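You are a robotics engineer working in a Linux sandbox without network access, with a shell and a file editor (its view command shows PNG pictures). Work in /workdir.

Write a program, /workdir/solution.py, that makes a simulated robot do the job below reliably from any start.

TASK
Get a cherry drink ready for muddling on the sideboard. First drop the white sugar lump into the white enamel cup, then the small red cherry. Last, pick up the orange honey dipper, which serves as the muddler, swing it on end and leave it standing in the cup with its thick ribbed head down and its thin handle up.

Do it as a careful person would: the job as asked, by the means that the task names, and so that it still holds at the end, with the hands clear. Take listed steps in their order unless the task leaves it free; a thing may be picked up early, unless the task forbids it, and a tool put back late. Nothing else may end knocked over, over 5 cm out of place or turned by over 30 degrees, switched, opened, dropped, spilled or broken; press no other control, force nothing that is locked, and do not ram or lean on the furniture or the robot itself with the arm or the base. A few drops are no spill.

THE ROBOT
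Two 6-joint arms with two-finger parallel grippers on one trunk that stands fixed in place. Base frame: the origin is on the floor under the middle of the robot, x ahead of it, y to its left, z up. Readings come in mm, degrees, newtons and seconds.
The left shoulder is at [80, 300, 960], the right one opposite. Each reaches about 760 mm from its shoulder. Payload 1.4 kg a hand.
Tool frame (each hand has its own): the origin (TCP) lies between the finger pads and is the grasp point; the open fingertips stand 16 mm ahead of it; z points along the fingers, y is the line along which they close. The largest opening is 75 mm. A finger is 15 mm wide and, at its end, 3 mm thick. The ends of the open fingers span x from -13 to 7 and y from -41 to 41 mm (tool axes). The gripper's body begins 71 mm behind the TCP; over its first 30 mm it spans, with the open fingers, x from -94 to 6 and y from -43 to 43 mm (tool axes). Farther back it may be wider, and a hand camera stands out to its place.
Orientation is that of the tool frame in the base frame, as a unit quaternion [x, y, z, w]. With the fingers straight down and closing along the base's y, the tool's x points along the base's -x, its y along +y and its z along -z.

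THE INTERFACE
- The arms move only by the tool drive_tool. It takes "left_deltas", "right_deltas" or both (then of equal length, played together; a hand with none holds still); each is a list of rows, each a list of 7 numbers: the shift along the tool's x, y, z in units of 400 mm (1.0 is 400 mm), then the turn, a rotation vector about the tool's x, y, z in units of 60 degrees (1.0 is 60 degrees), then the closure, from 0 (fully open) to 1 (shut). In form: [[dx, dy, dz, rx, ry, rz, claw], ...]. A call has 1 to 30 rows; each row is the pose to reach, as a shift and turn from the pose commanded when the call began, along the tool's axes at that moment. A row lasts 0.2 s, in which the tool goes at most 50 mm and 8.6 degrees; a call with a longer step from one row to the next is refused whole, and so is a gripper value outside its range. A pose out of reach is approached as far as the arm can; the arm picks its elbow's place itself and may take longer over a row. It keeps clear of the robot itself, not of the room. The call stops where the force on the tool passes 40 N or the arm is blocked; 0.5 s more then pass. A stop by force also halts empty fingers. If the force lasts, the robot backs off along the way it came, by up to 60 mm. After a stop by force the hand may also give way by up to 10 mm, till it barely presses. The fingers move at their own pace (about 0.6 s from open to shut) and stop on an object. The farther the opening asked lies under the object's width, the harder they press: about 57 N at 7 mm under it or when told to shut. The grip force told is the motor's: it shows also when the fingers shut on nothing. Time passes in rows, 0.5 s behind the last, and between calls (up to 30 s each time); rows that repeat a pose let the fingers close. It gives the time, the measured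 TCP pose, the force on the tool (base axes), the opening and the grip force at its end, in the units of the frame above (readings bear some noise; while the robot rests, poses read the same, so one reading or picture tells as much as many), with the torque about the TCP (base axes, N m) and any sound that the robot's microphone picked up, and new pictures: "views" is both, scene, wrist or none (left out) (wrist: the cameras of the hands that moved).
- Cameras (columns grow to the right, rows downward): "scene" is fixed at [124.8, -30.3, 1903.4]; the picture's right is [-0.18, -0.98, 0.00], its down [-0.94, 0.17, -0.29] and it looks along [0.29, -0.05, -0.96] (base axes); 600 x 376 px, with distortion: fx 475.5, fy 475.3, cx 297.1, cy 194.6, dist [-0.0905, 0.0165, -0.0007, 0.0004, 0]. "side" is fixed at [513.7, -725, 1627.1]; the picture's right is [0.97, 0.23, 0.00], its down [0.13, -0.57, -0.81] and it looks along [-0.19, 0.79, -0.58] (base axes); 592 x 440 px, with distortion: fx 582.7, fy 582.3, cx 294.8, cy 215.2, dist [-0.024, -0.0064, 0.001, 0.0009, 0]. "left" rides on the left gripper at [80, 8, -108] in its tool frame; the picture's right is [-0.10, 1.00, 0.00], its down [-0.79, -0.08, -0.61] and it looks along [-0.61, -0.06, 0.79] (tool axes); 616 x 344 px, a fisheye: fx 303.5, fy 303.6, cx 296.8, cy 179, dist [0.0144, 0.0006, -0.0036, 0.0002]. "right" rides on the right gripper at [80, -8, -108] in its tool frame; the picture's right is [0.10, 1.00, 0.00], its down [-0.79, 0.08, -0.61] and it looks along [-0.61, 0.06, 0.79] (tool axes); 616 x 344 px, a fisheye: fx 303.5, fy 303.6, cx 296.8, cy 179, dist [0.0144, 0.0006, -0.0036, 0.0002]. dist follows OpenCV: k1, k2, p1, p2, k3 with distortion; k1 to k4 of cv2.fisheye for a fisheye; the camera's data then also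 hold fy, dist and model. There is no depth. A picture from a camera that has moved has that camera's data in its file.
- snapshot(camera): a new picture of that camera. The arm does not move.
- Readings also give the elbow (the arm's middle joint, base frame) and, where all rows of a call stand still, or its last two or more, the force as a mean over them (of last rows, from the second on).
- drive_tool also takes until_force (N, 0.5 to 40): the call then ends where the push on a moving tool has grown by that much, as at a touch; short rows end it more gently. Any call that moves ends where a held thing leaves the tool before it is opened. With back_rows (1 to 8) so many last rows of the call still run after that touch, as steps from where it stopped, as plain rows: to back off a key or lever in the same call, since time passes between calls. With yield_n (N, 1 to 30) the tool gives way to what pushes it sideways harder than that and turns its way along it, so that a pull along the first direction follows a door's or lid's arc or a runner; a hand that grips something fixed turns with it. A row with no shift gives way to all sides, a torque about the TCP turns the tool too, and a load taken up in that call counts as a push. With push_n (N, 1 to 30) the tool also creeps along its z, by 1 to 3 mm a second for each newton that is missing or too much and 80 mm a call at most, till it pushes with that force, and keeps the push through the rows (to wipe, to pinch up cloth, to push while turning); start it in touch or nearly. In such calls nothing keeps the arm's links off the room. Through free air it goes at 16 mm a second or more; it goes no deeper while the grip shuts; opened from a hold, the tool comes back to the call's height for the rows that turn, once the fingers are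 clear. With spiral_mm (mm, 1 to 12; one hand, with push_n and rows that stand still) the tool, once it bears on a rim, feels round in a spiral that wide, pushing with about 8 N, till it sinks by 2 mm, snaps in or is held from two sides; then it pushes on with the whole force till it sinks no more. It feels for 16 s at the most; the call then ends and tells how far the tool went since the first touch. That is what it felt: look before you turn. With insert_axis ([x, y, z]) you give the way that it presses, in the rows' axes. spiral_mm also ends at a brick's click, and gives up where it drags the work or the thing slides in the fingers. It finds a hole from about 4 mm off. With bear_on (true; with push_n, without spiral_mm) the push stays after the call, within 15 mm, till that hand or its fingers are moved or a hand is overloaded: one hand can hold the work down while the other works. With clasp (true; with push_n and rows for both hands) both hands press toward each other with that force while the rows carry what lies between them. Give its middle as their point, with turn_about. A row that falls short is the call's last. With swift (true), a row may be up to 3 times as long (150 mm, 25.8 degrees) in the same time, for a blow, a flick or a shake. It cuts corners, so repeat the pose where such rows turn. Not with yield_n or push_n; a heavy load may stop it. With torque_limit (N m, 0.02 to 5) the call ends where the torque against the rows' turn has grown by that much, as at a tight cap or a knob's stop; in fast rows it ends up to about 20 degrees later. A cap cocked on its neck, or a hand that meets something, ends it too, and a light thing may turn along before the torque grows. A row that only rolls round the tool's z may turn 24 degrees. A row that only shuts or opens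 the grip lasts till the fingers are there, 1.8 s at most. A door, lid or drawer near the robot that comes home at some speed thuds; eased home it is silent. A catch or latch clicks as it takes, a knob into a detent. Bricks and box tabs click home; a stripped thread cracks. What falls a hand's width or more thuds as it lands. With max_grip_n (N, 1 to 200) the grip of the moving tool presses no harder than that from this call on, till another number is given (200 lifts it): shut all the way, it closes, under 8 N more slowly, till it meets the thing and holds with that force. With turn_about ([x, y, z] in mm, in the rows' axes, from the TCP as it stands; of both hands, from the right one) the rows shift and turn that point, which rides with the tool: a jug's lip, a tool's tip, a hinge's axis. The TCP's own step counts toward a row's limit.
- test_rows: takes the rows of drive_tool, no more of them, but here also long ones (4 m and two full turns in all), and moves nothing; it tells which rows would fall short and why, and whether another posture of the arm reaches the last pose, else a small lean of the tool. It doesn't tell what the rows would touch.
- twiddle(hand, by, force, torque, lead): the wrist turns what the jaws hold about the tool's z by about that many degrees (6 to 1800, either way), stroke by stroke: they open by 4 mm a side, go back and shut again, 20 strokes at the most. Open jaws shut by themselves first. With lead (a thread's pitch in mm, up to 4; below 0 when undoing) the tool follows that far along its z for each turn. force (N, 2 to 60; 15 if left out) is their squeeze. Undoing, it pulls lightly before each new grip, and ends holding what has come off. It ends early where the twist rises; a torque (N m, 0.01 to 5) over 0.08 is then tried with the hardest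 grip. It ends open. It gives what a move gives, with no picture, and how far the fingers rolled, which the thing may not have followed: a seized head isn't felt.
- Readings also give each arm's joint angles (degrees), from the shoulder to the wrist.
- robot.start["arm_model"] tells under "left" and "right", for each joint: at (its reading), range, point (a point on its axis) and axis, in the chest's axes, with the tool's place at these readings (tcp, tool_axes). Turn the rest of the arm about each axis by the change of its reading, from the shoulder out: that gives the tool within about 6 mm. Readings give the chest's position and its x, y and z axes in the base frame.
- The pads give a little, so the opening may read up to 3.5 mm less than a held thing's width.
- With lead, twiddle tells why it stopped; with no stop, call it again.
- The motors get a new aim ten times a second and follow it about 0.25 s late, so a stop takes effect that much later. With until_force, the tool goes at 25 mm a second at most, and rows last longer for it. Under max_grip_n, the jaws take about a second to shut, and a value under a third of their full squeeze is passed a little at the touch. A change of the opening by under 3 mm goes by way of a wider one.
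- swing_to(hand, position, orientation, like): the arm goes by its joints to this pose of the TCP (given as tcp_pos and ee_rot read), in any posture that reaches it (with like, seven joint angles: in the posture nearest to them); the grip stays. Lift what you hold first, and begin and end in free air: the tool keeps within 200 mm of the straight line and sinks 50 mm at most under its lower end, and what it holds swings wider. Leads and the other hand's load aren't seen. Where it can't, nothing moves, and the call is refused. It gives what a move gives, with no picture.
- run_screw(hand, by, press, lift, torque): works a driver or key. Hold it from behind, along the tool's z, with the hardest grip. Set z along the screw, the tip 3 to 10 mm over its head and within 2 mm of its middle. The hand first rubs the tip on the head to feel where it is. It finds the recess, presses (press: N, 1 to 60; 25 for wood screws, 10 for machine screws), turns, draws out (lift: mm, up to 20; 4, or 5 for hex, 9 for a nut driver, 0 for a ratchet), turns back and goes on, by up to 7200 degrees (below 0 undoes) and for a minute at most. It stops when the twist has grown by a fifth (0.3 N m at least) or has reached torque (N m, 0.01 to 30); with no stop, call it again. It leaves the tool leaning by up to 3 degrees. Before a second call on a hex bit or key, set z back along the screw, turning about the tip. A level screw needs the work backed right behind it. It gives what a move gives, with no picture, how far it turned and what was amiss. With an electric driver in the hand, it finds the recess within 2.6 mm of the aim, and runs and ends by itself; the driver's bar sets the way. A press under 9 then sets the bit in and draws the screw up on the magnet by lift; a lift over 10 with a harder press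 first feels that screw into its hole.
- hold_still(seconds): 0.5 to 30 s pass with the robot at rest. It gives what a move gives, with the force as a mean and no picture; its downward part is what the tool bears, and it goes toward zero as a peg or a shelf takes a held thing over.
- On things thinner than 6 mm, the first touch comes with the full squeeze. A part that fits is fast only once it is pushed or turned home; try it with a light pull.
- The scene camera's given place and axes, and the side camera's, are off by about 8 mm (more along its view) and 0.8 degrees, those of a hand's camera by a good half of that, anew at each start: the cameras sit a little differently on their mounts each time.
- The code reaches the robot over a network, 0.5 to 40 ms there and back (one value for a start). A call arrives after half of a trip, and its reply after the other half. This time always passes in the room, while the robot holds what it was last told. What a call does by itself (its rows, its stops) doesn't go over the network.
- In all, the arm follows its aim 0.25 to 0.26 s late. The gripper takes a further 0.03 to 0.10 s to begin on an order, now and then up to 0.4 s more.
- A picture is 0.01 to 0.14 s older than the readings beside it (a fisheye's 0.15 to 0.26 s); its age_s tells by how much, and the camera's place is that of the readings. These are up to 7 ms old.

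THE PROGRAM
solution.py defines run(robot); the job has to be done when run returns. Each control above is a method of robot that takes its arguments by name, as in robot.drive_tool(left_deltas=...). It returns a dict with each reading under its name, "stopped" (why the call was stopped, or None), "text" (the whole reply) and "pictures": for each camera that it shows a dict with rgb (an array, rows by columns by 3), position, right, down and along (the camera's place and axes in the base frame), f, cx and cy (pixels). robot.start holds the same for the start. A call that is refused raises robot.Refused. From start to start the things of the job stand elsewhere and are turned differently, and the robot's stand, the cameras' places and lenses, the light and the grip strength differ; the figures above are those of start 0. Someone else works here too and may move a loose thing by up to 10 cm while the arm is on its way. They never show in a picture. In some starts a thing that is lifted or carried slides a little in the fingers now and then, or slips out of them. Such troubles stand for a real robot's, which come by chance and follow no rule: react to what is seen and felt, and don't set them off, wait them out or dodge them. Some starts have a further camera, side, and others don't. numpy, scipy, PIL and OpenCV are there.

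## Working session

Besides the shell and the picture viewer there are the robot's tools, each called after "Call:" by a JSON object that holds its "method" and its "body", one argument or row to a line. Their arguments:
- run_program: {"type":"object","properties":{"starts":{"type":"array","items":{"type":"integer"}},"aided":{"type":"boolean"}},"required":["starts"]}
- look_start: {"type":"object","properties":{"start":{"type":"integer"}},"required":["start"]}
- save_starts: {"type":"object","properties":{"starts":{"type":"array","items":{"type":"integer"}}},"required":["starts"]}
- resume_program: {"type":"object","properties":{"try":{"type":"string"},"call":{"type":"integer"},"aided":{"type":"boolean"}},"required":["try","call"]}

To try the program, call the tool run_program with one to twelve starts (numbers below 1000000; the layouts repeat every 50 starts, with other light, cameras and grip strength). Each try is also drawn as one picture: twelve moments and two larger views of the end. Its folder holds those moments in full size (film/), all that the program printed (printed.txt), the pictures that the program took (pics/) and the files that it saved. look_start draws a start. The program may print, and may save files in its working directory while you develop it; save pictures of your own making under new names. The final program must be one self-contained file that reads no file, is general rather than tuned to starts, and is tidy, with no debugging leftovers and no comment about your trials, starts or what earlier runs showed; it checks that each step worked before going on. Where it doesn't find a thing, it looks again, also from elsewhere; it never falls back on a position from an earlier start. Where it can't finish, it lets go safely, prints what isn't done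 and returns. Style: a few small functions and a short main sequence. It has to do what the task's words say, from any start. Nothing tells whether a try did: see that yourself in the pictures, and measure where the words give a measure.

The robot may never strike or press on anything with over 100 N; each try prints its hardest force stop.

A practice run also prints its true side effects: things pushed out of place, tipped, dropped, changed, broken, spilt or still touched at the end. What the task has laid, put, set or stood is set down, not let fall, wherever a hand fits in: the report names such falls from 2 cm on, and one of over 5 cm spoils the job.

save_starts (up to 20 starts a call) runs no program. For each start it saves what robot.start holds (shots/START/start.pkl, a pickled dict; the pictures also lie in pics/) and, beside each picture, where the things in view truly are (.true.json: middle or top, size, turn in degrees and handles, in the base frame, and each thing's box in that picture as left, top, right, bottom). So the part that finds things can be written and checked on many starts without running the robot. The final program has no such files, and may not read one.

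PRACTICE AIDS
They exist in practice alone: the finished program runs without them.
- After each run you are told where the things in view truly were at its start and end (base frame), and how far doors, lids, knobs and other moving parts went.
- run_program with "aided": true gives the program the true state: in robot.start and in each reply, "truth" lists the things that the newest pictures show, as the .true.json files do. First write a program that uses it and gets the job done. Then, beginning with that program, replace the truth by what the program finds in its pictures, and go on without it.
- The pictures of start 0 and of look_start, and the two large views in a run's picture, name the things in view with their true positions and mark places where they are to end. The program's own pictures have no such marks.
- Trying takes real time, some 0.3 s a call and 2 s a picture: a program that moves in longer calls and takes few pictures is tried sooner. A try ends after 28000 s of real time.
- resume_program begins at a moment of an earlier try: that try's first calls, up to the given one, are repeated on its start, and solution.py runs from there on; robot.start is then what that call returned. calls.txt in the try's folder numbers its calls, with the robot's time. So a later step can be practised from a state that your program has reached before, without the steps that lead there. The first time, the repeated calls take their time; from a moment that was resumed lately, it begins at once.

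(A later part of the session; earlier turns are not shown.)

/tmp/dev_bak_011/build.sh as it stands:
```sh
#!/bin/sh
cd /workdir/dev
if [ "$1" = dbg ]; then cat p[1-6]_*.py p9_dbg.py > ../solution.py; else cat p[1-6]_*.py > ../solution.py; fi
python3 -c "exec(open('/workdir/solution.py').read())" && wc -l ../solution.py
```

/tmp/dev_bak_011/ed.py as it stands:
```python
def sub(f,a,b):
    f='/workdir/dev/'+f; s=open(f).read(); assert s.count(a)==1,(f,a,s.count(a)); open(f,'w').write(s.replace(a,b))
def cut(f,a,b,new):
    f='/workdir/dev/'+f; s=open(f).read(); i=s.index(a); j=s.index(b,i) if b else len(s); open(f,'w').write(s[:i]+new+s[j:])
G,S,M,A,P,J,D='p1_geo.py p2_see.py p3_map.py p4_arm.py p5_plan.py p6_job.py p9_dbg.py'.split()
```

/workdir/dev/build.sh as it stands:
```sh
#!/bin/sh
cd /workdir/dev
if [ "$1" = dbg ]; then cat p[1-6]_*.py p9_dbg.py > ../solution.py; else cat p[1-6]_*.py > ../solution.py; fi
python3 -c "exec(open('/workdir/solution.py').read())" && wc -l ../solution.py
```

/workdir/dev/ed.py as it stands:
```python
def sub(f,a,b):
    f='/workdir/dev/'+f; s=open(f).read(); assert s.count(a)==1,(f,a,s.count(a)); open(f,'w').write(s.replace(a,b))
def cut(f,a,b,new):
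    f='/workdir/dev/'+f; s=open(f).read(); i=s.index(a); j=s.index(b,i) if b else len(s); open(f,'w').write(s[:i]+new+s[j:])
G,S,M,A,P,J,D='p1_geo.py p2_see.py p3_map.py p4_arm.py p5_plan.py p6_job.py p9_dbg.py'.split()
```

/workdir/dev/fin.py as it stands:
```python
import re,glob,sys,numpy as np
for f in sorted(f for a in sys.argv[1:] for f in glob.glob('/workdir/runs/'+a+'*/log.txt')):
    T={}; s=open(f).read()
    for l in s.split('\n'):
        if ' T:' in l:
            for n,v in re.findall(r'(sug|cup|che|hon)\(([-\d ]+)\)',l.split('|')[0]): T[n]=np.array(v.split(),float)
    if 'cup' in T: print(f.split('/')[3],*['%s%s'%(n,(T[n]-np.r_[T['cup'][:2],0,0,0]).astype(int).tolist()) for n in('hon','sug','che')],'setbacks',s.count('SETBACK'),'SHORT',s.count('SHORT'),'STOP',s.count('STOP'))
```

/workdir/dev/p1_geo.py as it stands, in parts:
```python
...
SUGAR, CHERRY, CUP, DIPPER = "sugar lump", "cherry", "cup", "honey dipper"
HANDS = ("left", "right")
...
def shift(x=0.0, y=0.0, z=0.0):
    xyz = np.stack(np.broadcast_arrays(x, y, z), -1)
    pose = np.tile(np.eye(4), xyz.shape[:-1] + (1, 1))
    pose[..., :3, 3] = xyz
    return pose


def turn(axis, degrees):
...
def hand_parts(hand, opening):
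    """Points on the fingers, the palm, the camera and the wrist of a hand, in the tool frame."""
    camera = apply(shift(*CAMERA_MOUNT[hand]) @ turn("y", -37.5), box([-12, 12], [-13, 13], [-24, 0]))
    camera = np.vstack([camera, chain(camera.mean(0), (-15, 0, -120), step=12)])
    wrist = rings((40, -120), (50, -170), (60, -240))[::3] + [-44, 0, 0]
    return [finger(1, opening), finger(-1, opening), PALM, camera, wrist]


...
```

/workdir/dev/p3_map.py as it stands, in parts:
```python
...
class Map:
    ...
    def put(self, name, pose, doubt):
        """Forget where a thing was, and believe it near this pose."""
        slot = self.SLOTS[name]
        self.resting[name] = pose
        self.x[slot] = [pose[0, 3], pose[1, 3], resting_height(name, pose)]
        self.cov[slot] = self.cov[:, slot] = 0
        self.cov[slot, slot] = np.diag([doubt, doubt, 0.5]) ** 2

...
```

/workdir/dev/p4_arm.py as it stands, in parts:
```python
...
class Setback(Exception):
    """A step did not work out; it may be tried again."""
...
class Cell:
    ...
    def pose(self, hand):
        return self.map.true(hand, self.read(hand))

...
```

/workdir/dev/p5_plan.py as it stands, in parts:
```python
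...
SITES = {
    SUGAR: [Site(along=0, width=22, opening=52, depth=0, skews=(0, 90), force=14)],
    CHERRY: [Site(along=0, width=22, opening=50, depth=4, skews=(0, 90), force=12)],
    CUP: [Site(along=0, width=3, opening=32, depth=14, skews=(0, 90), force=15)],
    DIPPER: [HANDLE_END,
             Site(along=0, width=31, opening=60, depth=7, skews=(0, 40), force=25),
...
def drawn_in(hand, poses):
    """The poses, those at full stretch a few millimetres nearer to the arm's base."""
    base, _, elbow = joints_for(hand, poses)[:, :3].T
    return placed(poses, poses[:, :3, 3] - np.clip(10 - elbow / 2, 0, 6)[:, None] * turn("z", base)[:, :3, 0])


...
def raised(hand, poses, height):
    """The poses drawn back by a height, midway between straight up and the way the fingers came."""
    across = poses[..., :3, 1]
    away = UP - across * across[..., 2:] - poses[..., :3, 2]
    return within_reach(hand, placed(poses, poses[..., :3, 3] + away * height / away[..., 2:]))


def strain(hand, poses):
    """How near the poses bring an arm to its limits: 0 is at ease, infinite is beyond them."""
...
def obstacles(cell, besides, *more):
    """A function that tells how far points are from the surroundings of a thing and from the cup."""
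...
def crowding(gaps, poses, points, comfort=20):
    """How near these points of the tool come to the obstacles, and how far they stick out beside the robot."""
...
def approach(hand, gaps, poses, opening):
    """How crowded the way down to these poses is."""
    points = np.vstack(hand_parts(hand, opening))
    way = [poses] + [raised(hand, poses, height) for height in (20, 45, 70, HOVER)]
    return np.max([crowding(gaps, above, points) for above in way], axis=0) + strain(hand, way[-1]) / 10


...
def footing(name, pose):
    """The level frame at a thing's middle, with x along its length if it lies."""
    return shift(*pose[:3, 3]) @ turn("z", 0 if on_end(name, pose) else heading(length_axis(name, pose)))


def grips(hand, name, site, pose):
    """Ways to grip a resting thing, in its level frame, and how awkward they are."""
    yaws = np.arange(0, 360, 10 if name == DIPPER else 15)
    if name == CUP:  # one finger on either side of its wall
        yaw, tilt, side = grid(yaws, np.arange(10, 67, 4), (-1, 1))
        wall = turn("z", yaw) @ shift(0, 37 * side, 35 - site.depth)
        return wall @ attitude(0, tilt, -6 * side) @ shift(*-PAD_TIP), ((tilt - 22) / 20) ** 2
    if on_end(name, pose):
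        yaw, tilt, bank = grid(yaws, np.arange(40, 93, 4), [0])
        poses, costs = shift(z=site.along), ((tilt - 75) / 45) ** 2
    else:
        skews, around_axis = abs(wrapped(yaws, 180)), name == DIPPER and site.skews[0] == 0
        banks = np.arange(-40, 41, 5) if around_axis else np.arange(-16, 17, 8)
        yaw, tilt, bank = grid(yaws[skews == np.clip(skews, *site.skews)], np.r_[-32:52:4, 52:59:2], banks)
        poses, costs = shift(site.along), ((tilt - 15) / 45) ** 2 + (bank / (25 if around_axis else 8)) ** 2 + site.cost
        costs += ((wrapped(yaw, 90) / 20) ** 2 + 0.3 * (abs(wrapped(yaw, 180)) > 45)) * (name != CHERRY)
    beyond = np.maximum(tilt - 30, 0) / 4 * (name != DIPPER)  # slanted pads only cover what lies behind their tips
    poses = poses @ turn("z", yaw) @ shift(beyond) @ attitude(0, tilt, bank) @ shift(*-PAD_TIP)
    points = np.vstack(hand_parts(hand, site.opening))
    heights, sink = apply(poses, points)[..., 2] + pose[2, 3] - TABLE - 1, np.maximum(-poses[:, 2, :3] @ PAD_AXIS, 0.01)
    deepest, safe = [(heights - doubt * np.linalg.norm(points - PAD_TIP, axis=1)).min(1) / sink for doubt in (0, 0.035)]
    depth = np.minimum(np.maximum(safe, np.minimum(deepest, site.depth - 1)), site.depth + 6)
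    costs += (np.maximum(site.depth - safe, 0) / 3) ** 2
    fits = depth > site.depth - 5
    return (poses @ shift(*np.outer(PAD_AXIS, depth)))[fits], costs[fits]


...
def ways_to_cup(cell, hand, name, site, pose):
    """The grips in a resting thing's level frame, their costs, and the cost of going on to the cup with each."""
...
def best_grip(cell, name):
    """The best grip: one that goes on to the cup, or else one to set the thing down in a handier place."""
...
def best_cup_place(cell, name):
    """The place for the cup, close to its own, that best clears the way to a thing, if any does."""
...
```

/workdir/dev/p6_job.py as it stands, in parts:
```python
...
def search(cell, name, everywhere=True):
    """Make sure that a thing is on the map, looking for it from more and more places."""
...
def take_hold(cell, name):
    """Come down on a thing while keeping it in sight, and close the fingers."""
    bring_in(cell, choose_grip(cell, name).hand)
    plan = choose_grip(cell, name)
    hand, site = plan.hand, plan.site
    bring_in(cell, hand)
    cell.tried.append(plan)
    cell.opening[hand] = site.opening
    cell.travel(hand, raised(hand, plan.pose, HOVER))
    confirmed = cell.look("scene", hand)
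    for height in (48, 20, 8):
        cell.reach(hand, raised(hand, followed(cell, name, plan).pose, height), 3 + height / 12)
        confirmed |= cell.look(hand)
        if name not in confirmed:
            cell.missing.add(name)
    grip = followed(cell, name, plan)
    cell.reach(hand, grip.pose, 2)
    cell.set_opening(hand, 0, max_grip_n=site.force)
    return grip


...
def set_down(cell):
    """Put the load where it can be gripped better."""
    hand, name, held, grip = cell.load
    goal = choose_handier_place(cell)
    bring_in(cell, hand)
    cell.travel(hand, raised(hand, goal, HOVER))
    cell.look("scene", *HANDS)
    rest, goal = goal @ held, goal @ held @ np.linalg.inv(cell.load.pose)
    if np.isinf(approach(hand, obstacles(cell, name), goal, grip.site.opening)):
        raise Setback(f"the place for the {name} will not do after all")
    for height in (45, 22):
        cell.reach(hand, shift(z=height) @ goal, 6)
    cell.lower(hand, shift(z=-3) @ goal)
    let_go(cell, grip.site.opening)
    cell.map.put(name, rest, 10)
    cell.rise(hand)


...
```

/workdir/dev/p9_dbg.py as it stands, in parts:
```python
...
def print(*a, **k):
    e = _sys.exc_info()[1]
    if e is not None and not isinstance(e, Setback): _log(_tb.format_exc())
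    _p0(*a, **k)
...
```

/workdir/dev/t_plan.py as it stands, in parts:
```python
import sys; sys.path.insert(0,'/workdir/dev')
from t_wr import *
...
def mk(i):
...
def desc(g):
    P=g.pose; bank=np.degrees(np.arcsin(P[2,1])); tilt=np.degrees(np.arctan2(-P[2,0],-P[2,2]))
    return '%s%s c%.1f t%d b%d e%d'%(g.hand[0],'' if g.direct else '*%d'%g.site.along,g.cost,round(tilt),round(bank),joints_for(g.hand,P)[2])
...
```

```bash
cd /workdir; cat > /tmp/c.py <<'EOF'
import sys; sys.path.insert(0,'/workdir/dev')
from t_plan import *
c,v=mk(19); c.map.put(SUGAR,shift(711,47)@turn('z',-165),1)
print(c.map.pose(CUP)[:3,3], best_grip(c,SUGAR).cost)
site=SITES[CUP][0]; pose=c.map.pose(CUP); gaps=obstacles(c,CUP)
for h in HANDS:
    poses,costs,onw=ways_to_cup(c,h,CUP,site,pose); poses=drawn_in(h,footing(CUP,pose)@poses); st=strain(h,poses); ok=np.isfinite(st)
    pts=np.vstack(hand_parts(h,site.opening))
    print(h,ok.sum(),[np.isfinite(crowding(gaps,raised(h,poses[ok],z) if z else poses[ok],pts)).sum() for z in (0,20,45,70,92)], np.isfinite(strain(h,raised(h,poses[ok],92))).sum(), np.isfinite(approach(h,gaps,poses[ok],32)).sum())
g=best_grip(c,CUP); print(desc(g))
c.cup_home=pose; print(best_cup_place(c,SUGAR))
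EOF
python3 /tmp/c.py; grep -E 'view|MISS' runs/023_start19/log.txt | sed -n '1,14p' | cut -c1-220
```

```text
[672. -12. 925.] inf
left 32 [np.int64(0), np.int64(32), np.int64(32), np.int64(32), np.int64(32)] 32 0
right 42 [np.int64(0), np.int64(42), np.int64(42), np.int64(42), np.int64(42)] 42 0
l*0 cinf t10 b6 e0
[652.39299474 -42.19214045 925.        ]
#4 view0 left calibrate<get_ready T:sug(711 47 896 0 890) cup(672 -12 925 0 890) che(528 119 900 14 886) hon(507 -61 906 0 890)
#8 view1 left calibrate<get_ready T:
#12 view2 right calibrate<get_ready T:
#16 view3 right calibrate<get_ready T:
#21 view4 scene look<search T:
#23 view5 left look<search T:
#25 view6 right look<search T: | Sche e-1.0 s0.95 NEW(525 133) | Scup e-1.0 s0.98 NEW(669 1) | Shon e-1.0 s0.98 NEW(528 -48) | Ssug e-1.0 s1.00 NEW(709 60) | Lche e33.5 s0.90 | Lhon e6.4 s0.94 | Lcup e0.9 s0.95 | Lsug e3
#29 view7 left look<bring_in<look_at T: | Lhon e2.1 s0.82 | Lcup e5.1 s1.00 | Lsug e0.6 s0.97
#33 view8 left look<bring_in<look_at T: | Lhon e3.3 s0.87 | Lcup e1.2 s0.98 | Lsug e1.9 s1.00
#37 view9 left look<bring_in<look_at T: | Lche e3.6 s0.76 | Lcup e2.9 s1.03 | Lsug e1.4 s1.00
#41 view10 left look<look_at<make_way T: | Lcup e4.1 s0.91 | Lsug e1.9 s0.98
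#45 view11 left look<look_at<make_way T: | Lcup e0.1 s0.93 | Lsug e0.4 s0.98
#49 view12 left look<look_at<make_way T: | Lhon e0.4 s0.65 | Lcup e0.7 s0.92 | Lsug e0.3 s1.00
#53 view13 left look<look_at<make_way T: | Lhon e1.2 s0.60 | Lcup e0.8 s0.90 | Lsug e0.4 s1.00
```

```bash
cd /workdir; python3 - <<'EOF'
import sys; sys.path.insert(0,'/workdir/dev')
from ed import *
sub(P,"""wall = turn("z", yaw) @ shift(0, 37 * side, 35 - site.depth)""","""wall = turn("z", yaw) @ shift((tilt - 22) / 3, 37 * side, 35 - site.depth)""")
EOF
python3 /tmp/c.py; cat > /tmp/d.py <<'EOF'
import sys; sys.path.insert(0,'/workdir/dev')
from t_plan import *
c,v=mk(19); c.pale[:]=0
for n in(SUGAR,CHERRY,DIPPER): del c.map.resting[n]
u=np.array([np.cos(-.35),np.sin(-.35)])
for r in range(400,760,20):
    c.map.put(CUP,shift(*([60,300]+r*u)),1); print(r,desc(best_grip(c,CUP)),end=' | ')
EOF
python3 /tmp/d.py
```

```text
[672. -12. 925.] inf
left 29 [np.int64(15), np.int64(29), np.int64(29), np.int64(29), np.int64(29)] 29 15
right 34 [np.int64(19), np.int64(34), np.int64(34), np.int64(34), np.int64(34)] 34 19
r*0 c15.0 t54 b6 e23
[652.39299474 -42.19214045 925.        ]
400 l*0 c9.1 t22 b6 e82 | 420 l*0 c9.1 t22 b6 e77 | 440 l*0 c9.1 t22 b6 e71 | 460 l*0 c9.1 t26 b6 e70 | 480 l*0 c9.1 t26 b6 e63 | 500 l*0 c9.2 t26 b6 e56 | 520 l*0 c9.2 t22 b-6 e41 | 540 l*0 c9.2 t26 b-6 e39 | 560 l*0 c9.3 t30 b-6 e37 | 580 l*0 c9.9 t34 b6 e33 | 600 l*0 c10.4 t38 b6 e32 | 620 l*0 c11.0 t42 b6 e29 | 640 l*0 c12.2 t46 b6 e27 | 660 l*0 c13.4 t50 b-6 e23 | 680 l*0 c15.5 t58 b-6 e32 | 700 l*0 c18.2 t62 b-6 e28 | 720 l*0 cinf t10 b6 e0 | 740 l*0 cinf t10 b6 e0 | 
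```

```bash
cd /workdir; sh dev/build.sh dbg
```

```text
1456 ../solution.py
```

Call:
{"method": "resume_program", "body": {
  "try": "016_start19",
  "call": 57,
  "aided": true
}}

```text
start 19: the program ran to its end; ended at 355 s after 284 calls; force stops 0; side effects: none; picture: runs/024_start19/film.png
truly, at the start (base frame, mm): sugar lump middle [650.0, 123.0, 896.0], turned -167.0 degrees; enamel cup middle [672.0, -12.0, 925.0], turned 141.0 degrees; cherry middle [528.0, 119.0, 900.0], turned -69.0 degrees; honey dipper middle [507.0, -61.0, 906.0], turned 180.0 degrees; boiled potato middle [486.0, -340.0, 913.0], turned 72.0 degrees; boiled potato dish middle [546.0, -340.0, 902.0], turned -90.0 degrees; boiled potato middle [546.0, -340.0, 913.0], turned 99.0 degrees; right sideboard drawer middle [538.0, -320.0, 774.0], slid to 0.0 (shut 0.0, open 256.0); left sideboard drawer middle [538.0, 220.0, 774.0], slid to 0.0 (shut 0.0, open 256.0); boiled potato middle [606.0, -340.0, 913.0], turned 81.0 degrees; ricer saucer middle [563.0, -490.0, 910.0], turned -90.0 degrees; potato ricer middle [579.0, -490.0, 983.0], turned -90.0 degrees
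truly, at the end (base frame, mm): enamel cup middle [656.0, -34.0, 925.0], turned 146.0 degrees; cherry middle [675.0, -38.0, 904.0], turned -107.0 degrees; honey dipper middle [651.0, -25.0, 956.0], turned -100.0 degrees; boiled potato middle [486.0, -340.0, 913.0], turned 72.0 degrees; boiled potato middle [546.0, -340.0, 913.0], turned 99.0 degrees; boiled potato dish middle [546.0, -340.0, 902.0], turned -90.0 degrees; boiled potato middle [606.0, -340.0, 913.0], turned 81.0 degrees; left sideboard drawer middle [538.0, 220.0, 774.0], slid to 0.0 (shut 0.0, open 256.0); right sideboard drawer middle [538.0, -320.0, 774.0], slid to 0.0 (shut 0.0, open 256.0); ricer saucer middle [563.0, -490.0, 910.0], turned -90.0 degrees; potato ricer middle [579.0, -490.0, 983.0], turned -90.0 degrees
truly, parts that move: right sideboard drawer slides from 0 (shut) to 256 (open) mm: 0 at the start, 0 to 0 on the way, 0 at the end; left sideboard drawer slides from 0 (shut) to 256 (open) mm: 0 at the start, 0 to 0 on the way, 0 at the end; nutmeg drawer slides from 0 (shut) to 98 (open) mm: 0 at the start, 0 to 0 on the way, 0 at the end; bay leaf drawer slides from 0 (shut) to 98 (open) mm: 0 at the start, 0 to 0 on the way, 0 at the end; cinnamon drawer slides from 0 (shut) to 98 (open) mm: 0 at the start, 0 to 0 on the way, 0 at the end; potato ricer lever turns from 0 (shut) to 98 (open) degrees: 98 at the start, 98 to 98 on the way, 98 at the end; vanilla drawer slides from 0 (shut) to 98 (open) mm: 0 at the start, 0 to 0 on the way, 0 at the end; star anise drawer slides from 0 (shut) to 98 (open) mm: 0 at the start, 0 to 0 on the way, 0 at the end
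Trying again: the right hand is held up.
```

```bash
cd /workdir; grep -n -B9 -A6 'held up' runs/024_start19/log.txt | cut -c1-210; python3 dev/fin.py 024; python3 dev/fin.py 022
```

```text
153-#200 view52 right look<set_down T: | HELD was ang 156.0 grip(-4 -0 5) foot(-164 -30 987) | HELD fit ang 113.0 grip(-1 -0 17) foot(-189 38 1005) side(1.0 -0.2) | Scup e0.2 s0.96 | Lcup e0.6 s0.97 | Rcup e0.6
154-#201 t267 reach<set_down r n9 at (485 8 996) err (30.0 12.8 -41.8 3.9 -2.5 -0.5) lead (1 0 -19) el13 low 2.6 F (3 0 6) w 8.7 31.1  
155-   SHORT ["right joints allow a turn about the tool's z of: [10.0, 0.0]"] (24 56 13 102 -25 100) (25 57 0 119 -23 100) [23.7, 56.0, 0.0, 26.5, 88.8, 67.2, 99.8]
156-#202 t268 reach<set_down r n3 at (485 9 995) err (23.9 11.3 -34.6 2.8 -2.0 -0.6) lead (0 -1 -36) el13 low 1.5 F (5 -0 10) w 8.8 31.2  
157-   SHORT ["right joints allow a turn about the tool's z of: [10.0, 0.0]"] (24 56 13 103 -25 101) (24 58 0 117 -23 100) [23.9, 56.3, 0.0, 26.2, 88.9, 67.5, 100.1]
158-#203 t270 reach<set_down r n3 at (486 10 993) err (24.3 12.4 -35.8 2.8 -2.0 -0.3) lead (-1 -3 -51) el11 low -0.0 F (-6 -6 9) w 8.8 31.5  
159-   SHORT ["right joints allow a turn about the tool's z of: [10.0, 0.0]"] (24 57 11 103 -25 101) (24 58 0 117 -23 100) [24.0, 57.3, 0.0, 24.5, 89.7, 67.6, 100.0]
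160-#204 t271 relax<reach<set_down r n2 at (486 10 995) err (2.6 0.1 -34.9 -3.6 1.8 0.0) lead (-1 -1 -27) el13 low 1.6 F (5 -1 8) w 8.8 31.7  
161-   SHORT ["right joints allow a turn about the tool's z of: [10.0, 0.0]"] (24 56 13 102 -26 101) (23 55 9 105 -28 101) [23.8, 56.3, 0.0, 26.5, 88.5, 66.6, 100.1]
162:SETBACK the right hand is held up
163-#206 t275 rise<recover r n6 at (470 2 1059) err (5.7 1.6 -32.8 -3.8 2.7 -0.4) lead (-2 -1 6) el29 low 66.3 F (5 2 2) w 8.8 31.4  
164-   SHORT ["right joints allow a turn about the tool's z of: [10.0, -20.0]"] (24 39 30 92 -23 101) (24 36 30 92 -26 101) [24.4, 39.3, 0.0, 43.3, 78.7, 69.0, 100.1]
165-#207 t276 reach<rise<recover r n2 at (463 0 1090) err (-1.1 -0.1 -2.0 -0.5 -0.3 0.0) lead (-1 -1 8) el31 low 98.4 F (-7 -3 -6) w 8.8 31.6  
166-#209 t284 travel<set_down r n30 at (428 -158 1084) err (0.2 -0.9 -1.2 0.8 0.3 -0.3) lead (-1 0 5) el52 low 94.5 F (5 3 3) w 8.7 30.7  
167-#210 t286 travel<set_down r n8 at (438 -160 1088) err (-0.2 1.7 0.1 0.1 0.1 -0.0) lead (-1 -1 5) el58 low 94.1 F (1 1 -2) w 8.7 30.9  
168-#211 view53 scene look<set_down T:hon(447 -163 1035 88 982)
024_start19 hon[-5, 9, 956, 90, 906] sug[-8, 9, 900, 180, 894] che[19, -4, 904, 17, 890] setbacks 1 SHORT 10 STOP 0
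022_start26 hon[-13, 5, 953, 92, 900] sug[9, -14, 900, 0, 894] che[17, 11, 906, 61, 889] setbacks 0 SHORT 1 STOP 0
```

View /workdir/runs/024_start19/film.png

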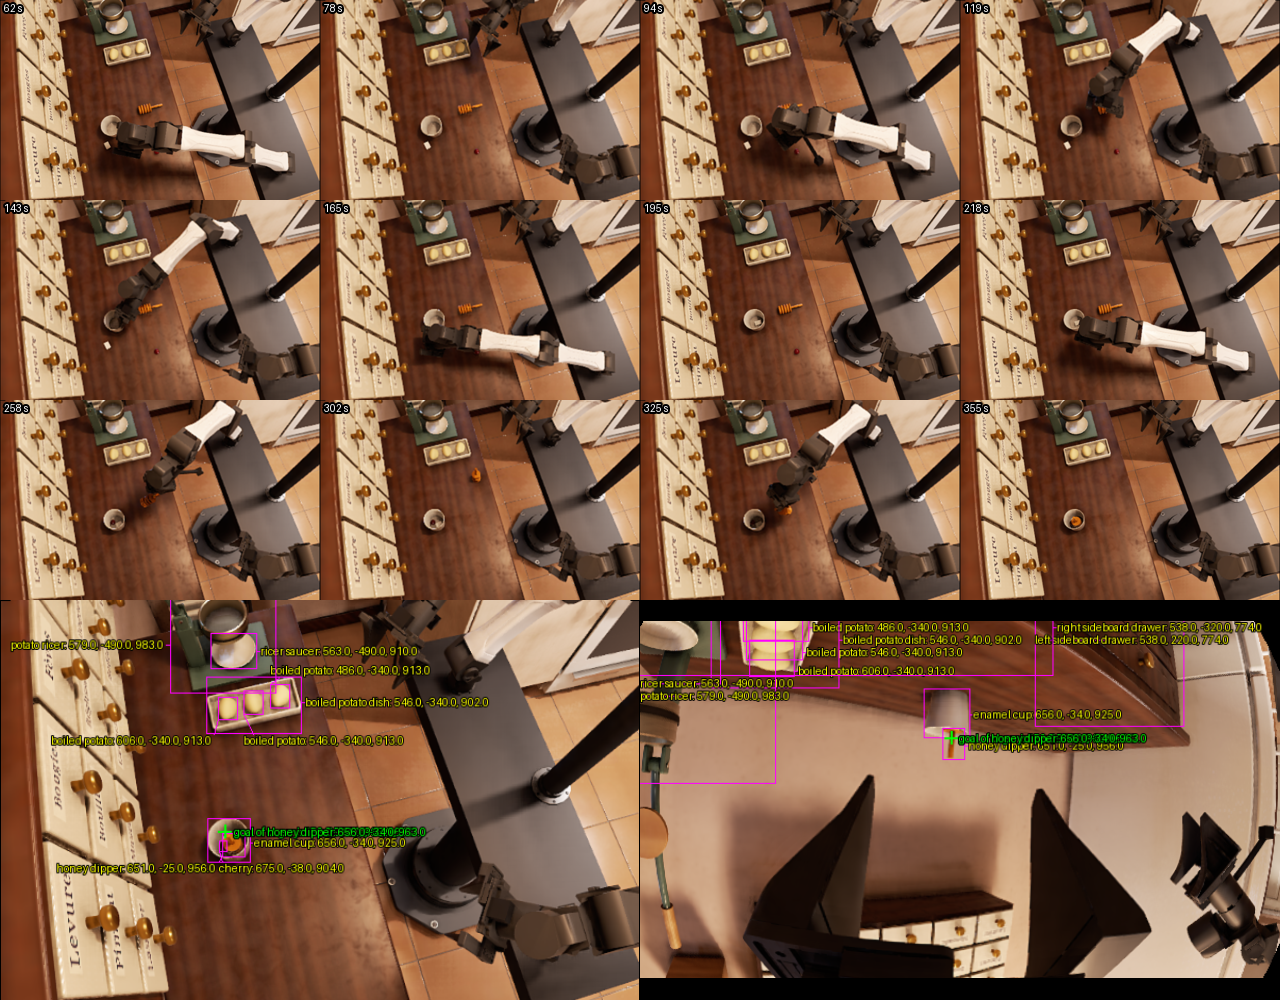

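```bash
cd /workdir; python3 - <<'EOF'
import sys; sys.path.insert(0,'/workdir/dev')
from ed import *
sub(J,"""    if np.isinf(approach(hand, obstacles(cell, name), goal, grip.site.opening)):
        raise Setback(f"the place""","""    if np.isinf(strain(hand, goal) + approach(hand, obstacles(cell, name), goal, grip.site.opening)):
        raise Setback(f"the place""")
import re,glob,numpy as np
E=[]
for f in sorted(glob.glob('/workdir/runs/0[12]*/log.txt')):
    L=[l for l in open(f) if ' t' in l and 'view' not in l and l[0]=='#']
    for a,b in zip(L,L[1:]):
        if 'max_grip' in b and 'reach<take_hold' in a:
            e=np.array(re.search(r'err \((.*?)\)',a).group(1).split(),float); E.append([np.hypot(*e[:2]),e[2]])
print(len(E),np.percentile(E,[0,50,90,99,100],axis=0).round(1).T)
EOF
sh dev/build.sh dbg
```

```text
82 [[ 0.   0.7  1.3  1.8  1.8]
 [-1.9 -0.1  1.   1.5  1.5]]
1456 ../solution.py
```

Call:
{"method": "run_program", "body": {
  "starts": [32,33,34,35,36,37,38,39],
  "aided": true
}}

```text
start 32: the program ran to its end; ended at 235 s after 236 calls; force stops 0; side effects: none; picture: runs/025_start32/film.png
truly, at the start (base frame, mm): sugar lump middle [643.0, 125.0, 896.0], turned 127.0 degrees; enamel cup middle [645.0, -65.0, 925.0], turned -149.0 degrees; cherry middle [601.0, 84.0, 900.0], turned 173.0 degrees; honey dipper middle [559.0, -160.0, 906.0], turned 18.0 degrees; boiled potato middle [486.0, -340.0, 913.0], turned 72.0 degrees; boiled potato dish middle [546.0, -340.0, 902.0], turned -90.0 degrees; boiled potato middle [546.0, -340.0, 913.0], turned 99.0 degrees; right sideboard drawer middle [538.0, -320.0, 774.0], slid to 0.0 (shut 0.0, open 256.0); left sideboard drawer middle [538.0, 220.0, 774.0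], slid to 0.0 (shut 0.0, open 256.0); boiled potato middle [606.0, -340.0, 913.0], turned 81.0 degrees; ricer saucer middle [563.0, -490.0, 910.0], turned -90.0 degrees; potato ricer middle [579.0, -490.0, 983.0], turned -90.0 degrees
truly, at the end (base frame, mm): sugar lump middle [639.0, -54.0, 900.0], turned 145.0 degrees; enamel cup middle [645.0, -65.0, 925.0], turned -149.0 degrees; cherry middle [643.0, -86.0, 905.0], turned -73.0 degrees; honey dipper middle [660.0, -70.0, 953.0], turned -35.0 degrees; boiled potato middle [486.0, -340.0, 913.0], turned 72.0 degrees; boiled potato middle [546.0, -340.0, 913.0], turned 99.0 degrees; boiled potato dish middle [546.0, -340.0, 902.0], turned -90.0 degrees; boiled potato middle [606.0, -340.0, 913.0], turned 81.0 degrees; right sideboard drawer middle [538.0, -320.0, 774.0], slid to 0.0 (shut 0.0, open 256.0); ricer saucer middle [563.0, -490.0, 910.0], turned -90.0 degrees; left sideboard drawer middle [538.0, 220.0, 774.0], slid to 0.0 (shut 0.0, open 256.0); potato ricer middle [579.0, -490.0, 983.0], turned -90.0 degrees
truly, parts that move: right sideboard drawer slides from 0 (shut) to 256 (open) mm: 0 at the start, 0 to 0 on the way, 0 at the end; left sideboard drawer slides from 0 (shut) to 256 (open) mm: 0 at the start, 0 to 0 on the way, 0 at the end; bay leaf drawer slides from 0 (shut) to 98 (open) mm: 0 at the start, 0 to 0 on the way, 0 at the end; potato ricer lever turns from 0 (shut) to 98 (open) degrees: 98 at the start, 98 to 98 on the way, 98 at the end; vanilla drawer slides from 0 (shut) to 98 (open) mm: 0 at the start, 0 to 0 on the way, 0 at the end; star anise drawer slides from 0 (shut) to 98 (open) mm: 0 at the start, 0 to 0 on the way, 0 at the end; nutmeg drawer slides from 0 (shut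) to 98 (open) mm: 0 at the start, 0 to 0 on the way, 0 at the end; cinnamon drawer slides from 0 (shut) to 98 (open) mm: 0 at the start, 0 to 0 on the way, 0 at the end

start 33: the program ran to its end; ended at 237 s after 236 calls; force stops 0; side effects: none; picture: runs/025_start33/film.png
truly, at the start (base frame, mm): sugar lump middle [453.0, 134.0, 896.0], turned 114.0 degrees; enamel cup middle [629.0, -38.0, 925.0], turned 55.0 degrees; cherry middle [622.0, 246.0, 900.0], turned -131.0 degrees; honey dipper middle [608.0, -151.0, 906.0], turned -154.0 degrees; boiled potato middle [436.0, -340.0, 913.0], turned 72.0 degrees; boiled potato dish middle [496.0, -340.0, 902.0], turned -90.0 degrees; boiled potato middle [496.0, -340.0, 913.0], turned 99.0 degrees; right sideboard drawer middle [488.0, -320.0, 774.0], slid to 0.0 (shut 0.0, open 256.0); left sideboard drawer middle [488.0, 220.0, 774.0], slid to 0.0 (shut 0.0, open 256.0); boiled potato middle [556.0, -340.0, 913.0], turned 81.0 degrees; ricer saucer middle [513.0, -490.0, 910.0], turned -90.0 degrees; potato ricer middle [529.0, -490.0, 983.0], turned -90.0 degrees
truly, at the end (base frame, mm): sugar lump middle [618.0, -45.0, 900.0], turned 61.0 degrees; enamel cup middle [630.0, -43.0, 925.0], turned 54.0 degrees; cherry middle [624.0, -26.0, 905.0], turned -103.0 degrees; honey dipper middle [642.0, -54.0, 955.0], turned -28.0 degrees; boiled potato middle [436.0, -340.0, 913.0], turned 72.0 degrees; boiled potato middle [496.0, -340.0, 913.0], turned 99.0 degrees; boiled potato dish middle [496.0, -340.0, 902.0], turned -90.0 degrees; boiled potato middle [556.0, -340.0, 913.0], turned 81.0 degrees; left sideboard drawer middle [488.0, 220.0, 774.0], slid to 0.0 (shut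 0.0, open 256.0); right sideboard drawer middle [488.0, -320.0, 774.0], slid to 0.0 (shut 0.0, open 256.0); ricer saucer middle [513.0, -490.0, 910.0], turned -90.0 degrees; potato ricer middle [529.0, -490.0, 983.0], turned -90.0 degrees; potato ricer lever middle [621.0, -490.0, 1211.0], turned to 98.0 degrees (shut 0.0, open 98.0)
truly, parts that move: right sideboard drawer slides from 0 (shut) to 256 (open) mm: 0 at the start, 0 to 0 on the way, 0 at the end; left sideboard drawer slides from 0 (shut) to 256 (open) mm: 0 at the start, 0 to 0 on the way, 0 at the end; potato ricer lever turns from 0 (shut) to 98 (open) degrees: 98 at the start, 98 to 98 on the way, 98 at the end; bay leaf drawer slides from 0 (shut) to 98 (open) mm: 0 at the start, 0 to 0 on the way, 0 at the end; nutmeg drawer slides from 0 (shut) to 98 (open) mm: 0 at the start, 0 to 0 on the way, 0 at the end; vanilla drawer slides from 0 (shut) to 98 (open) mm: 0 at the start, 0 to 0 on the way, 0 at the end; star anise drawer slides from 0 (shut) to 98 (open) mm: 0 at the start, 0 to 0 on the way, 0 at the end; cinnamon drawer slides from 0 (shut) to 98 (open) mm: 0 at the start, 0 to 0 on the way, 0 at the end

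start 34: the program ran to its end; ended at 243 s after 244 calls; force stops 0; side effects: none; picture: runs/025_start34/film.png
truly, at the start (base frame, mm): sugar lump middle [588.0, 174.0, 896.0], turned 19.0 degrees; enamel cup middle [614.0, 4.0, 925.0], turned 25.0 degrees; cherry middle [658.0, 157.0, 900.0], turned 4.0 degrees; honey dipper middle [403.0, -229.0, 906.0], turned 167.0 degrees; boiled potato middle [436.0, -340.0, 913.0], turned 72.0 degrees; boiled potato dish middle [496.0, -340.0, 902.0], turned -90.0 degrees; boiled potato middle [496.0, -340.0, 913.0], turned 99.0 degrees; right sideboard drawer middle [488.0, -320.0, 774.0], slid to 0.0 (shut 0.0, open 256.0); left sideboard drawer middle [488.0, 220.0, 774.0], slid to 0.0 (shut 0.0, open 256.0); boiled potato middle [556.0, -340.0, 913.0], turned 81.0 degrees; ricer saucer middle [513.0, -490.0, 910.0], turned -90.0 degrees; potato ricer middle [529.0, -490.0, 983.0], turned -90.0 degrees
truly, at the end (base frame, mm): sugar lump middle [635.0, 12.0, 903.0], turned 97.0 degrees; enamel cup middle [622.0, 0.0, 925.0], turned 24.0 degrees; cherry middle [612.0, 4.0, 904.0], turned 142.0 degrees; honey dipper middle [630.0, -15.0, 961.0], turned -81.0 degrees; boiled potato middle [436.0, -340.0, 913.0], turned 72.0 degrees; boiled potato middle [496.0, -340.0, 913.0], turned 99.0 degrees; boiled potato dish middle [496.0, -340.0, 902.0], turned -90.0 degrees; boiled potato middle [556.0, -340.0, 913.0], turned 81.0 degrees; left sideboard drawer middle [488.0, 220.0, 774.0], slid to 0.0 (shut 0.0, open 256.0); right sideboard drawer middle [488.0, -320.0, 774.0], slid to 0.0 (shut 0.0, open 256.0); ricer saucer middle [513.0, -490.0, 910.0], turned -90.0 degrees; potato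 ricer middle [529.0, -490.0, 983.0], turned -90.0 degrees; potato ricer lever middle [621.0, -490.0, 1211.0], turned to 98.0 degrees (shut 0.0, open 98.0)
truly, parts that move: right sideboard drawer slides from 0 (shut) to 256 (open) mm: 0 at the start, 0 to 0 on the way, 0 at the end; left sideboard drawer slides from 0 (shut) to 256 (open) mm: 0 at the start, 0 to 0 on the way, 0 at the end; potato ricer lever turns from 0 (shut) to 98 (open) degrees: 98 at the start, 98 to 98 on the way, 98 at the end; bay leaf drawer slides from 0 (shut) to 98 (open) mm: 0 at the start, 0 to 0 on the way, 0 at the end; nutmeg drawer slides from 0 (shut) to 98 (open) mm: 0 at the start, 0 to 0 on the way, 0 at the end; vanilla drawer slides from 0 (shut) to 98 (open) mm: 0 at the start, 0 to 0 on the way, 0 at the end; star anise drawer slides from 0 (shut) to 98 (open) mm: 0 at the start, 0 to 0 on the way, 0 at the end; cinnamon drawer slides from 0 (shut) to 98 (open) mm: 0 at the start, 0 to 0 on the way, 0 at the end
Trying again: the cup is not where it was.

start 35: the program ran to its end; ended at 188 s after 198 calls; force stops 0; side effects: none; picture: runs/025_start35/film.png
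truly, at the start (base frame, mm): sugar lump middle [496.0, 207.0, 896.0], turned 1.0 degrees; enamel cup middle [449.0, 73.0, 925.0], turned -146.0 degrees; cherry middle [567.0, 109.0, 900.0], turned 10.0 degrees; honey dipper middle [527.0, -209.0, 906.0], turned 58.0 degrees; boiled potato middle [436.0, -340.0, 913.0], turned 72.0 degrees; boiled potato dish middle [496.0, -340.0, 902.0], turned -90.0 degrees; boiled potato middle [496.0, -340.0, 913.0], turned 99.0 degrees; right sideboard drawer middle [488.0, -320.0, 774.0], slid to 0.0 (shut 0.0, open 256.0); left sideboard drawer middle [488.0, 220.0, 774.0], slid to 0.0 (shut 0.0, open 256.0); boiled potato middle [556.0, -340.0, 913.0], turned 81.0 degrees; ricer saucer middle [513.0, -490.0, 910.0], turned -90.0 degrees; potato ricer middle [529.0, -490.0, 983.0], turned -90.0 degrees
truly, at the end (base frame, mm): sugar lump middle [453.0, 59.0, 900.0], turned 84.0 degrees; enamel cup middle [448.0, 69.0, 925.0], turned -146.0 degrees; cherry middle [454.0, 87.0, 903.0], turned -62.0 degrees; honey dipper middle [450.0, 59.0, 956.0], turned 167.0 degrees; boiled potato middle [436.0, -340.0, 913.0], turned 72.0 degrees; boiled potato middle [496.0, -340.0, 913.0], turned 99.0 degrees; boiled potato dish middle [496.0, -340.0, 902.0], turned -90.0 degrees; boiled potato middle [556.0, -340.0, 913.0], turned 81.0 degrees; left sideboard drawer middle [488.0, 220.0, 774.0], slid to 0.0 (shut 0.0, open 256.0); right sideboard drawer middle [488.0, -320.0, 774.0], slid to 0.0 (shut 0.0, open 256.0); ricer saucer middle [513.0, -490.0, 910.0], turned -90.0 degrees; potato ricer middle [529.0, -490.0, 983.0], turned -90.0 degrees
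truly, parts that move: right sideboard drawer slides from 0 (shut) to 256 (open) mm: 0 at the start, 0 to 0 on the way, 0 at the end; left sideboard drawer slides from 0 (shut) to 256 (open) mm: 0 at the start, 0 to 0 on the way, 0 at the end; potato ricer lever turns from 0 (shut) to 98 (open) degrees: 98 at the start, 98 to 98 on the way, 98 at the end; bay leaf drawer slides from 0 (shut) to 98 (open) mm: 0 at the start, 0 to 0 on the way, 0 at the end; nutmeg drawer slides from 0 (shut) to 98 (open) mm: 0 at the start, 0 to 0 on the way, 0 at the end; vanilla drawer slides from 0 (shut) to 98 (open) mm: 0 at the start, 0 to 0 on the way, 0 at the end; star anise drawer slides from 0 (shut) to 98 (open) mm: 0 at the start, 0 to 0 on the way, 0 at the end; cinnamon drawer slides from 0 (shut) to 98 (open) mm: 0 at the start, 0 to 0 on the way, 0 at the end

start 36: the program ran to its end; ended at 241 s after 237 calls; force stops 0; side effects: none; picture: runs/025_start36/film.png
truly, at the start (base frame, mm): sugar lump middle [519.0, 91.0, 896.0], turned 91.0 degrees; enamel cup middle [420.0, -188.0, 925.0], turned -119.0 degrees; cherry middle [530.0, 198.0, 900.0], turned 106.0 degrees; honey dipper middle [634.0, -150.0, 906.0], turned 40.0 degrees; boiled potato middle [436.0, -440.0, 913.0], turned 72.0 degrees; boiled potato dish middle [496.0, -440.0, 902.0], turned -90.0 degrees; boiled potato middle [496.0, -440.0, 913.0], turned 99.0 degrees; right sideboard drawer middle [488.0, -420.0, 774.0], slid to 0.0 (shut 0.0, open 256.0); left sideboard drawer middle [488.0, 120.0, 774.0], slid to 0.0 (shut 0.0, open 256.0); boiled potato middle [556.0, -440.0, 913.0], turned 81.0 degrees; ricer saucer middle [513.0, -590.0, 910.0], turned -90.0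 degrees; potato ricer middle [529.0, -590.0, 983.0], turned -90.0 degrees
truly, at the end (base frame, mm): sugar lump middle [436.0, -190.0, 907.0], turned 66.0 degrees; enamel cup middle [420.0, -188.0, 925.0], turned -119.0 degrees; cherry middle [412.0, -195.0, 904.0], turned -101.0 degrees; honey dipper middle [405.0, -176.0, 964.0], turned 155.0 degrees; boiled potato middle [436.0, -440.0, 913.0], turned 72.0 degrees; boiled potato middle [496.0, -440.0, 913.0], turned 99.0 degrees; boiled potato dish middle [496.0, -440.0, 902.0], turned -90.0 degrees; boiled potato middle [556.0, -440.0, 913.0], turned 81.0 degrees; left sideboard drawer middle [488.0, 120.0, 774.0], slid to 0.0 (shut 0.0, open 256.0); right sideboard drawer middle [488.0, -420.0, 774.0], slid to 0.0 (shut 0.0, open 256.0); ricer saucer middle [513.0, -590.0, 910.0], turned -90.0 degrees
truly, parts that move: right sideboard drawer slides from 0 (shut) to 256 (open) mm: 0 at the start, 0 to 0 on the way, 0 at the end; left sideboard drawer slides from 0 (shut) to 256 (open) mm: 0 at the start, 0 to 0 on the way, 0 at the end; bay leaf drawer slides from 0 (shut) to 98 (open) mm: 0 at the start, 0 to 0 on the way, 0 at the end; star anise drawer slides from 0 (shut) to 98 (open) mm: 0 at the start, 0 to 0 on the way, 0 at the end; cinnamon drawer slides from 0 (shut) to 98 (open) mm: 0 at the start, 0 to 0 on the way, 0 at the end; vanilla drawer slides from 0 (shut) to 98 (open) mm: 0 at the start, 0 to 0 on the way, 0 at the end; potato ricer lever turns from 0 (shut) to 98 (open) degrees: 98 at the start, 98 to 98 on the way, 98 at the end; nutmeg drawer slides from 0 (shut) to 98 (open) mm: 0 at the start, 0 to 0 on the way, 0 at the end

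start 37: the program ran to its end; ended at 320 s after 330 calls; force stops 0; side effects: none; picture: runs/025_start37/film.png
truly, at the start (base frame, mm): sugar lump middle [570.0, 67.0, 896.0], turned -116.0 degrees; enamel cup middle [567.0, -33.0, 925.0], turned -98.0 degrees; cherry middle [650.0, 203.0, 900.0], turned 128.0 degrees; honey dipper middle [511.0, -149.0, 906.0], turned -124.0 degrees; boiled potato middle [436.0, -390.0, 913.0], turned 72.0 degrees; boiled potato dish middle [496.0, -390.0, 902.0], turned -90.0 degrees; boiled potato middle [496.0, -390.0, 913.0], turned 99.0 degrees; right sideboard drawer middle [488.0, -370.0, 774.0], slid to 0.0 (shut 0.0, open 256.0); left sideboard drawer middle [488.0, 170.0, 774.0], slid to 0.0 (shut 0.0, open 256.0); boiled potato middle [556.0, -390.0, 913.0], turned 81.0 degrees; ricer saucer middle [513.0, -540.0, 910.0], turned -90.0 degrees; potato ricer middle [529.0, -540.0, 983.0], turned -90.0 degrees
truly, at the end (base frame, mm): sugar lump middle [583.0, -39.0, 900.0], turned -124.0 degrees; enamel cup middle [572.0, -32.0, 925.0], turned -98.0 degrees; cherry middle [562.0, -17.0, 902.0], turned 78.0 degrees; honey dipper middle [579.0, -38.0, 956.0], turned -167.0 degrees; boiled potato middle [436.0, -390.0, 913.0], turned 72.0 degrees; boiled potato middle [496.0, -390.0, 913.0], turned 99.0 degrees; boiled potato dish middle [496.0, -390.0, 902.0], turned -90.0 degrees; boiled potato middle [556.0, -390.0, 913.0], turned 81.0 degrees; left sideboard drawer middle [488.0, 170.0, 774.0], slid to 0.0 (shut 0.0, open 256.0); right sideboard drawer middle [488.0, -370.0, 774.0], slid to 0.0 (shut 0.0, open 256.0); ricer saucer middle [513.0, -540.0, 910.0], turned -90.0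 degrees; potato ricer middle [529.0, -540.0, 983.0], turned -90.0 degrees
truly, parts that move: right sideboard drawer slides from 0 (shut) to 256 (open) mm: 0 at the start, 0 to 0 on the way, 0 at the end; left sideboard drawer slides from 0 (shut) to 256 (open) mm: 0 at the start, 0 to 0 on the way, 0 at the end; potato ricer lever turns from 0 (shut) to 98 (open) degrees: 98 at the start, 98 to 98 on the way, 98 at the end; bay leaf drawer slides from 0 (shut) to 98 (open) mm: 0 at the start, 0 to 0 on the way, 0 at the end; star anise drawer slides from 0 (shut) to 98 (open) mm: 0 at the start, 0 to 0 on the way, 0 at the end; vanilla drawer slides from 0 (shut) to 98 (open) mm: 0 at the start, 0 to 0 on the way, 0 at the end; cinnamon drawer slides from 0 (shut) to 98 (open) mm: 0 at the start, 0 to 0 on the way, 0 at the end; nutmeg drawer slides from 0 (shut) to 98 (open) mm: 0 at the start, 0 to 0 on the way, 0 at the end
Trying again: stopped in row 8 (right hand): the held thing left the tool; the commanded pose is now the measured one.
Trying again: the honey dipper has slipped out.

start 38: the program ran to its end; ended at 446 s after 403 calls; force stops 0; side effects: none; picture: runs/025_start38/film.png
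truly, at the start (base frame, mm): sugar lump middle [523.0, 272.0, 896.0], turned -6.0 degrees; enamel cup middle [496.0, 26.0, 925.0], turned 144.0 degrees; cherry middle [607.0, 232.0, 900.0], turned -15.0 degrees; honey dipper middle [538.0, -95.0, 906.0], turned -117.0 degrees; boiled potato middle [486.0, -340.0, 913.0], turned 72.0 degrees; boiled potato dish middle [546.0, -340.0, 902.0], turned -90.0 degrees; boiled potato middle [546.0, -340.0, 913.0], turned 99.0 degrees; right sideboard drawer middle [538.0, -320.0, 774.0], slid to 0.0 (shut 0.0, open 256.0); left sideboard drawer middle [538.0, 220.0, 774.0], slid to 0.0 (shut 0.0, open 256.0); boiled potato middle [606.0, -340.0, 913.0], turned 81.0 degrees; ricer saucer middle [563.0, -490.0, 910.0], turned -90.0 degrees; potato ricer middle [579.0, -490.0, 983.0], turned -90.0 degrees
truly, at the end (base frame, mm): sugar lump middle [497.0, 23.0, 900.0], turned -36.0 degrees; enamel cup middle [497.0, 28.0, 925.0], turned 145.0 degrees; cherry middle [480.0, 32.0, 904.0], turned -56.0 degrees; honey dipper middle [512.0, 23.0, 956.0], turned -9.0 degrees; boiled potato middle [486.0, -340.0, 913.0], turned 72.0 degrees; boiled potato middle [546.0, -340.0, 913.0], turned 99.0 degrees; boiled potato dish middle [546.0, -340.0, 902.0], turned -90.0 degrees; left sideboard drawer middle [538.0, 220.0, 774.0], slid to 0.0 (shut 0.0, open 256.0); boiled potato middle [606.0, -340.0, 913.0], turned 81.0 degrees; right sideboard drawer middle [538.0, -320.0, 774.0], slid to 0.0 (shut 0.0, open 256.0); ricer saucer middle [563.0, -490.0, 910.0], turned -90.0 degrees; potato ricer middle [579.0, -490.0, 983.0], turned -90.0 degrees
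truly, parts that move: right sideboard drawer slides from 0 (shut) to 256 (open) mm: 0 at the start, 0 to 0 on the way, 0 at the end; left sideboard drawer slides from 0 (shut) to 256 (open) mm: 0 at the start, 0 to 0 on the way, 0 at the end; bay leaf drawer slides from 0 (shut) to 98 (open) mm: 0 at the start, 0 to 0 on the way, 0 at the end; potato ricer lever turns from 0 (shut) to 98 (open) degrees: 98 at the start, 98 to 98 on the way, 98 at the end; vanilla drawer slides from 0 (shut) to 98 (open) mm: 0 at the start, 0 to 0 on the way, 0 at the end; star anise drawer slides from 0 (shut) to 98 (open) mm: 0 at the start, 0 to 0 on the way, 0 at the end; nutmeg drawer slides from 0 (shut) to 98 (open) mm: 0 at the start, 0 to 0 on the way, 0 at the end; cinnamon drawer slides from 0 (shut) to 98 (open) mm: 0 at the start, 0 to 0 on the way, 0 at the end
Trying again: the place for the honey dipper will not do after all.
Trying again: the place for the honey dipper will not do after all.
Trying again: the place for the honey dipper will not do after all.
Trying again: the place for the honey dipper will not do after all.
Trying again: row 4 steps farther than a row can; nothing moved.
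Trying again: the place for the honey dipper will not do after all.
Trying again: the place for the honey dipper will not do after all.
Trying again: the place for the honey dipper will not do after all.
Trying again: the place for the honey dipper will not do after all.
Trying again: the place for the honey dipper will not do after all.
Trying again: the place for the honey dipper will not do after all.
Trying again: the place for the honey dipper will not do after all.
Trying again: the right hand is held up.

start 39: the program ran to its end; ended at 237 s after 244 calls; force stops 0; side effects: none; picture: runs/025_start39/film.png
truly, at the start (base frame, mm): sugar lump middle [405.0, 39.0, 896.0], turned -13.0 degrees; enamel cup middle [615.0, 47.0, 925.0], turned 68.0 degrees; cherry middle [508.0, 55.0, 900.0], turned -104.0 degrees; honey dipper middle [578.0, -112.0, 906.0], turned -95.0 degrees; boiled potato middle [436.0, -340.0, 913.0], turned 72.0 degrees; boiled potato dish middle [496.0, -340.0, 902.0], turned -90.0 degrees; boiled potato middle [496.0, -340.0, 913.0], turned 99.0 degrees; right sideboard drawer middle [488.0, -320.0, 774.0], slid to 0.0 (shut 0.0, open 256.0); left sideboard drawer middle [488.0, 220.0, 774.0], slid to 0.0 (shut 0.0, open 256.0); boiled potato middle [556.0, -340.0, 913.0], turned 81.0 degrees; ricer saucer middle [513.0, -490.0, 910.0], turned -90.0 degrees; potato ricer middle [529.0, -490.0, 983.0], turned -90.0 degrees
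truly, at the end (base frame, mm): sugar lump middle [605.0, 48.0, 900.0], turned 71.0 degrees; enamel cup middle [615.0, 47.0, 925.0], turned 68.0 degrees; cherry middle [628.0, 37.0, 905.0], turned -112.0 degrees; honey dipper middle [603.0, 57.0, 958.0], turned 132.0 degrees; boiled potato middle [436.0, -340.0, 913.0], turned 72.0 degrees; boiled potato middle [496.0, -340.0, 913.0], turned 99.0 degrees; boiled potato dish middle [496.0, -340.0, 902.0], turned -90.0 degrees; boiled potato middle [556.0, -340.0, 913.0], turned 81.0 degrees; left sideboard drawer middle [488.0, 220.0, 774.0], slid to 0.0 (shut 0.0, open 256.0); right sideboard drawer middle [488.0, -320.0, 774.0], slid to 0.0 (shut 0.0, open 256.0); ricer saucer middle [513.0, -490.0, 910.0], turned -90.0 degrees; potato ricer middle [529.0, -490.0, 983.0], turned -90.0 degrees; potato ricer lever middle [621.0, -490.0, 1211.0], turned to 98.0 degrees (shut 0.0, open 98.0)
truly, parts that move: right sideboard drawer slides from 0 (shut) to 256 (open) mm: 0 at the start, 0 to 0 on the way, 0 at the end; left sideboard drawer slides from 0 (shut) to 256 (open) mm: 0 at the start, 0 to 0 on the way, 0 at the end; potato ricer lever turns from 0 (shut) to 98 (open) degrees: 98 at the start, 98 to 98 on the way, 98 at the end; bay leaf drawer slides from 0 (shut) to 98 (open) mm: 0 at the start, 0 to 0 on the way, 0 at the end; nutmeg drawer slides from 0 (shut) to 98 (open) mm: 0 at the start, 0 to 0 on the way, 0 at the end; vanilla drawer slides from 0 (shut) to 98 (open) mm: 0 at the start, 0 to 0 on the way, 0 at the end; star anise drawer slides from 0 (shut) to 98 (open) mm: 0 at the start, 0 to 0 on the way, 0 at the end; cinnamon drawer slides from 0 (shut) to 98 (open) mm: 0 at the start, 0 to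 0 on the way, 0 at the end
```

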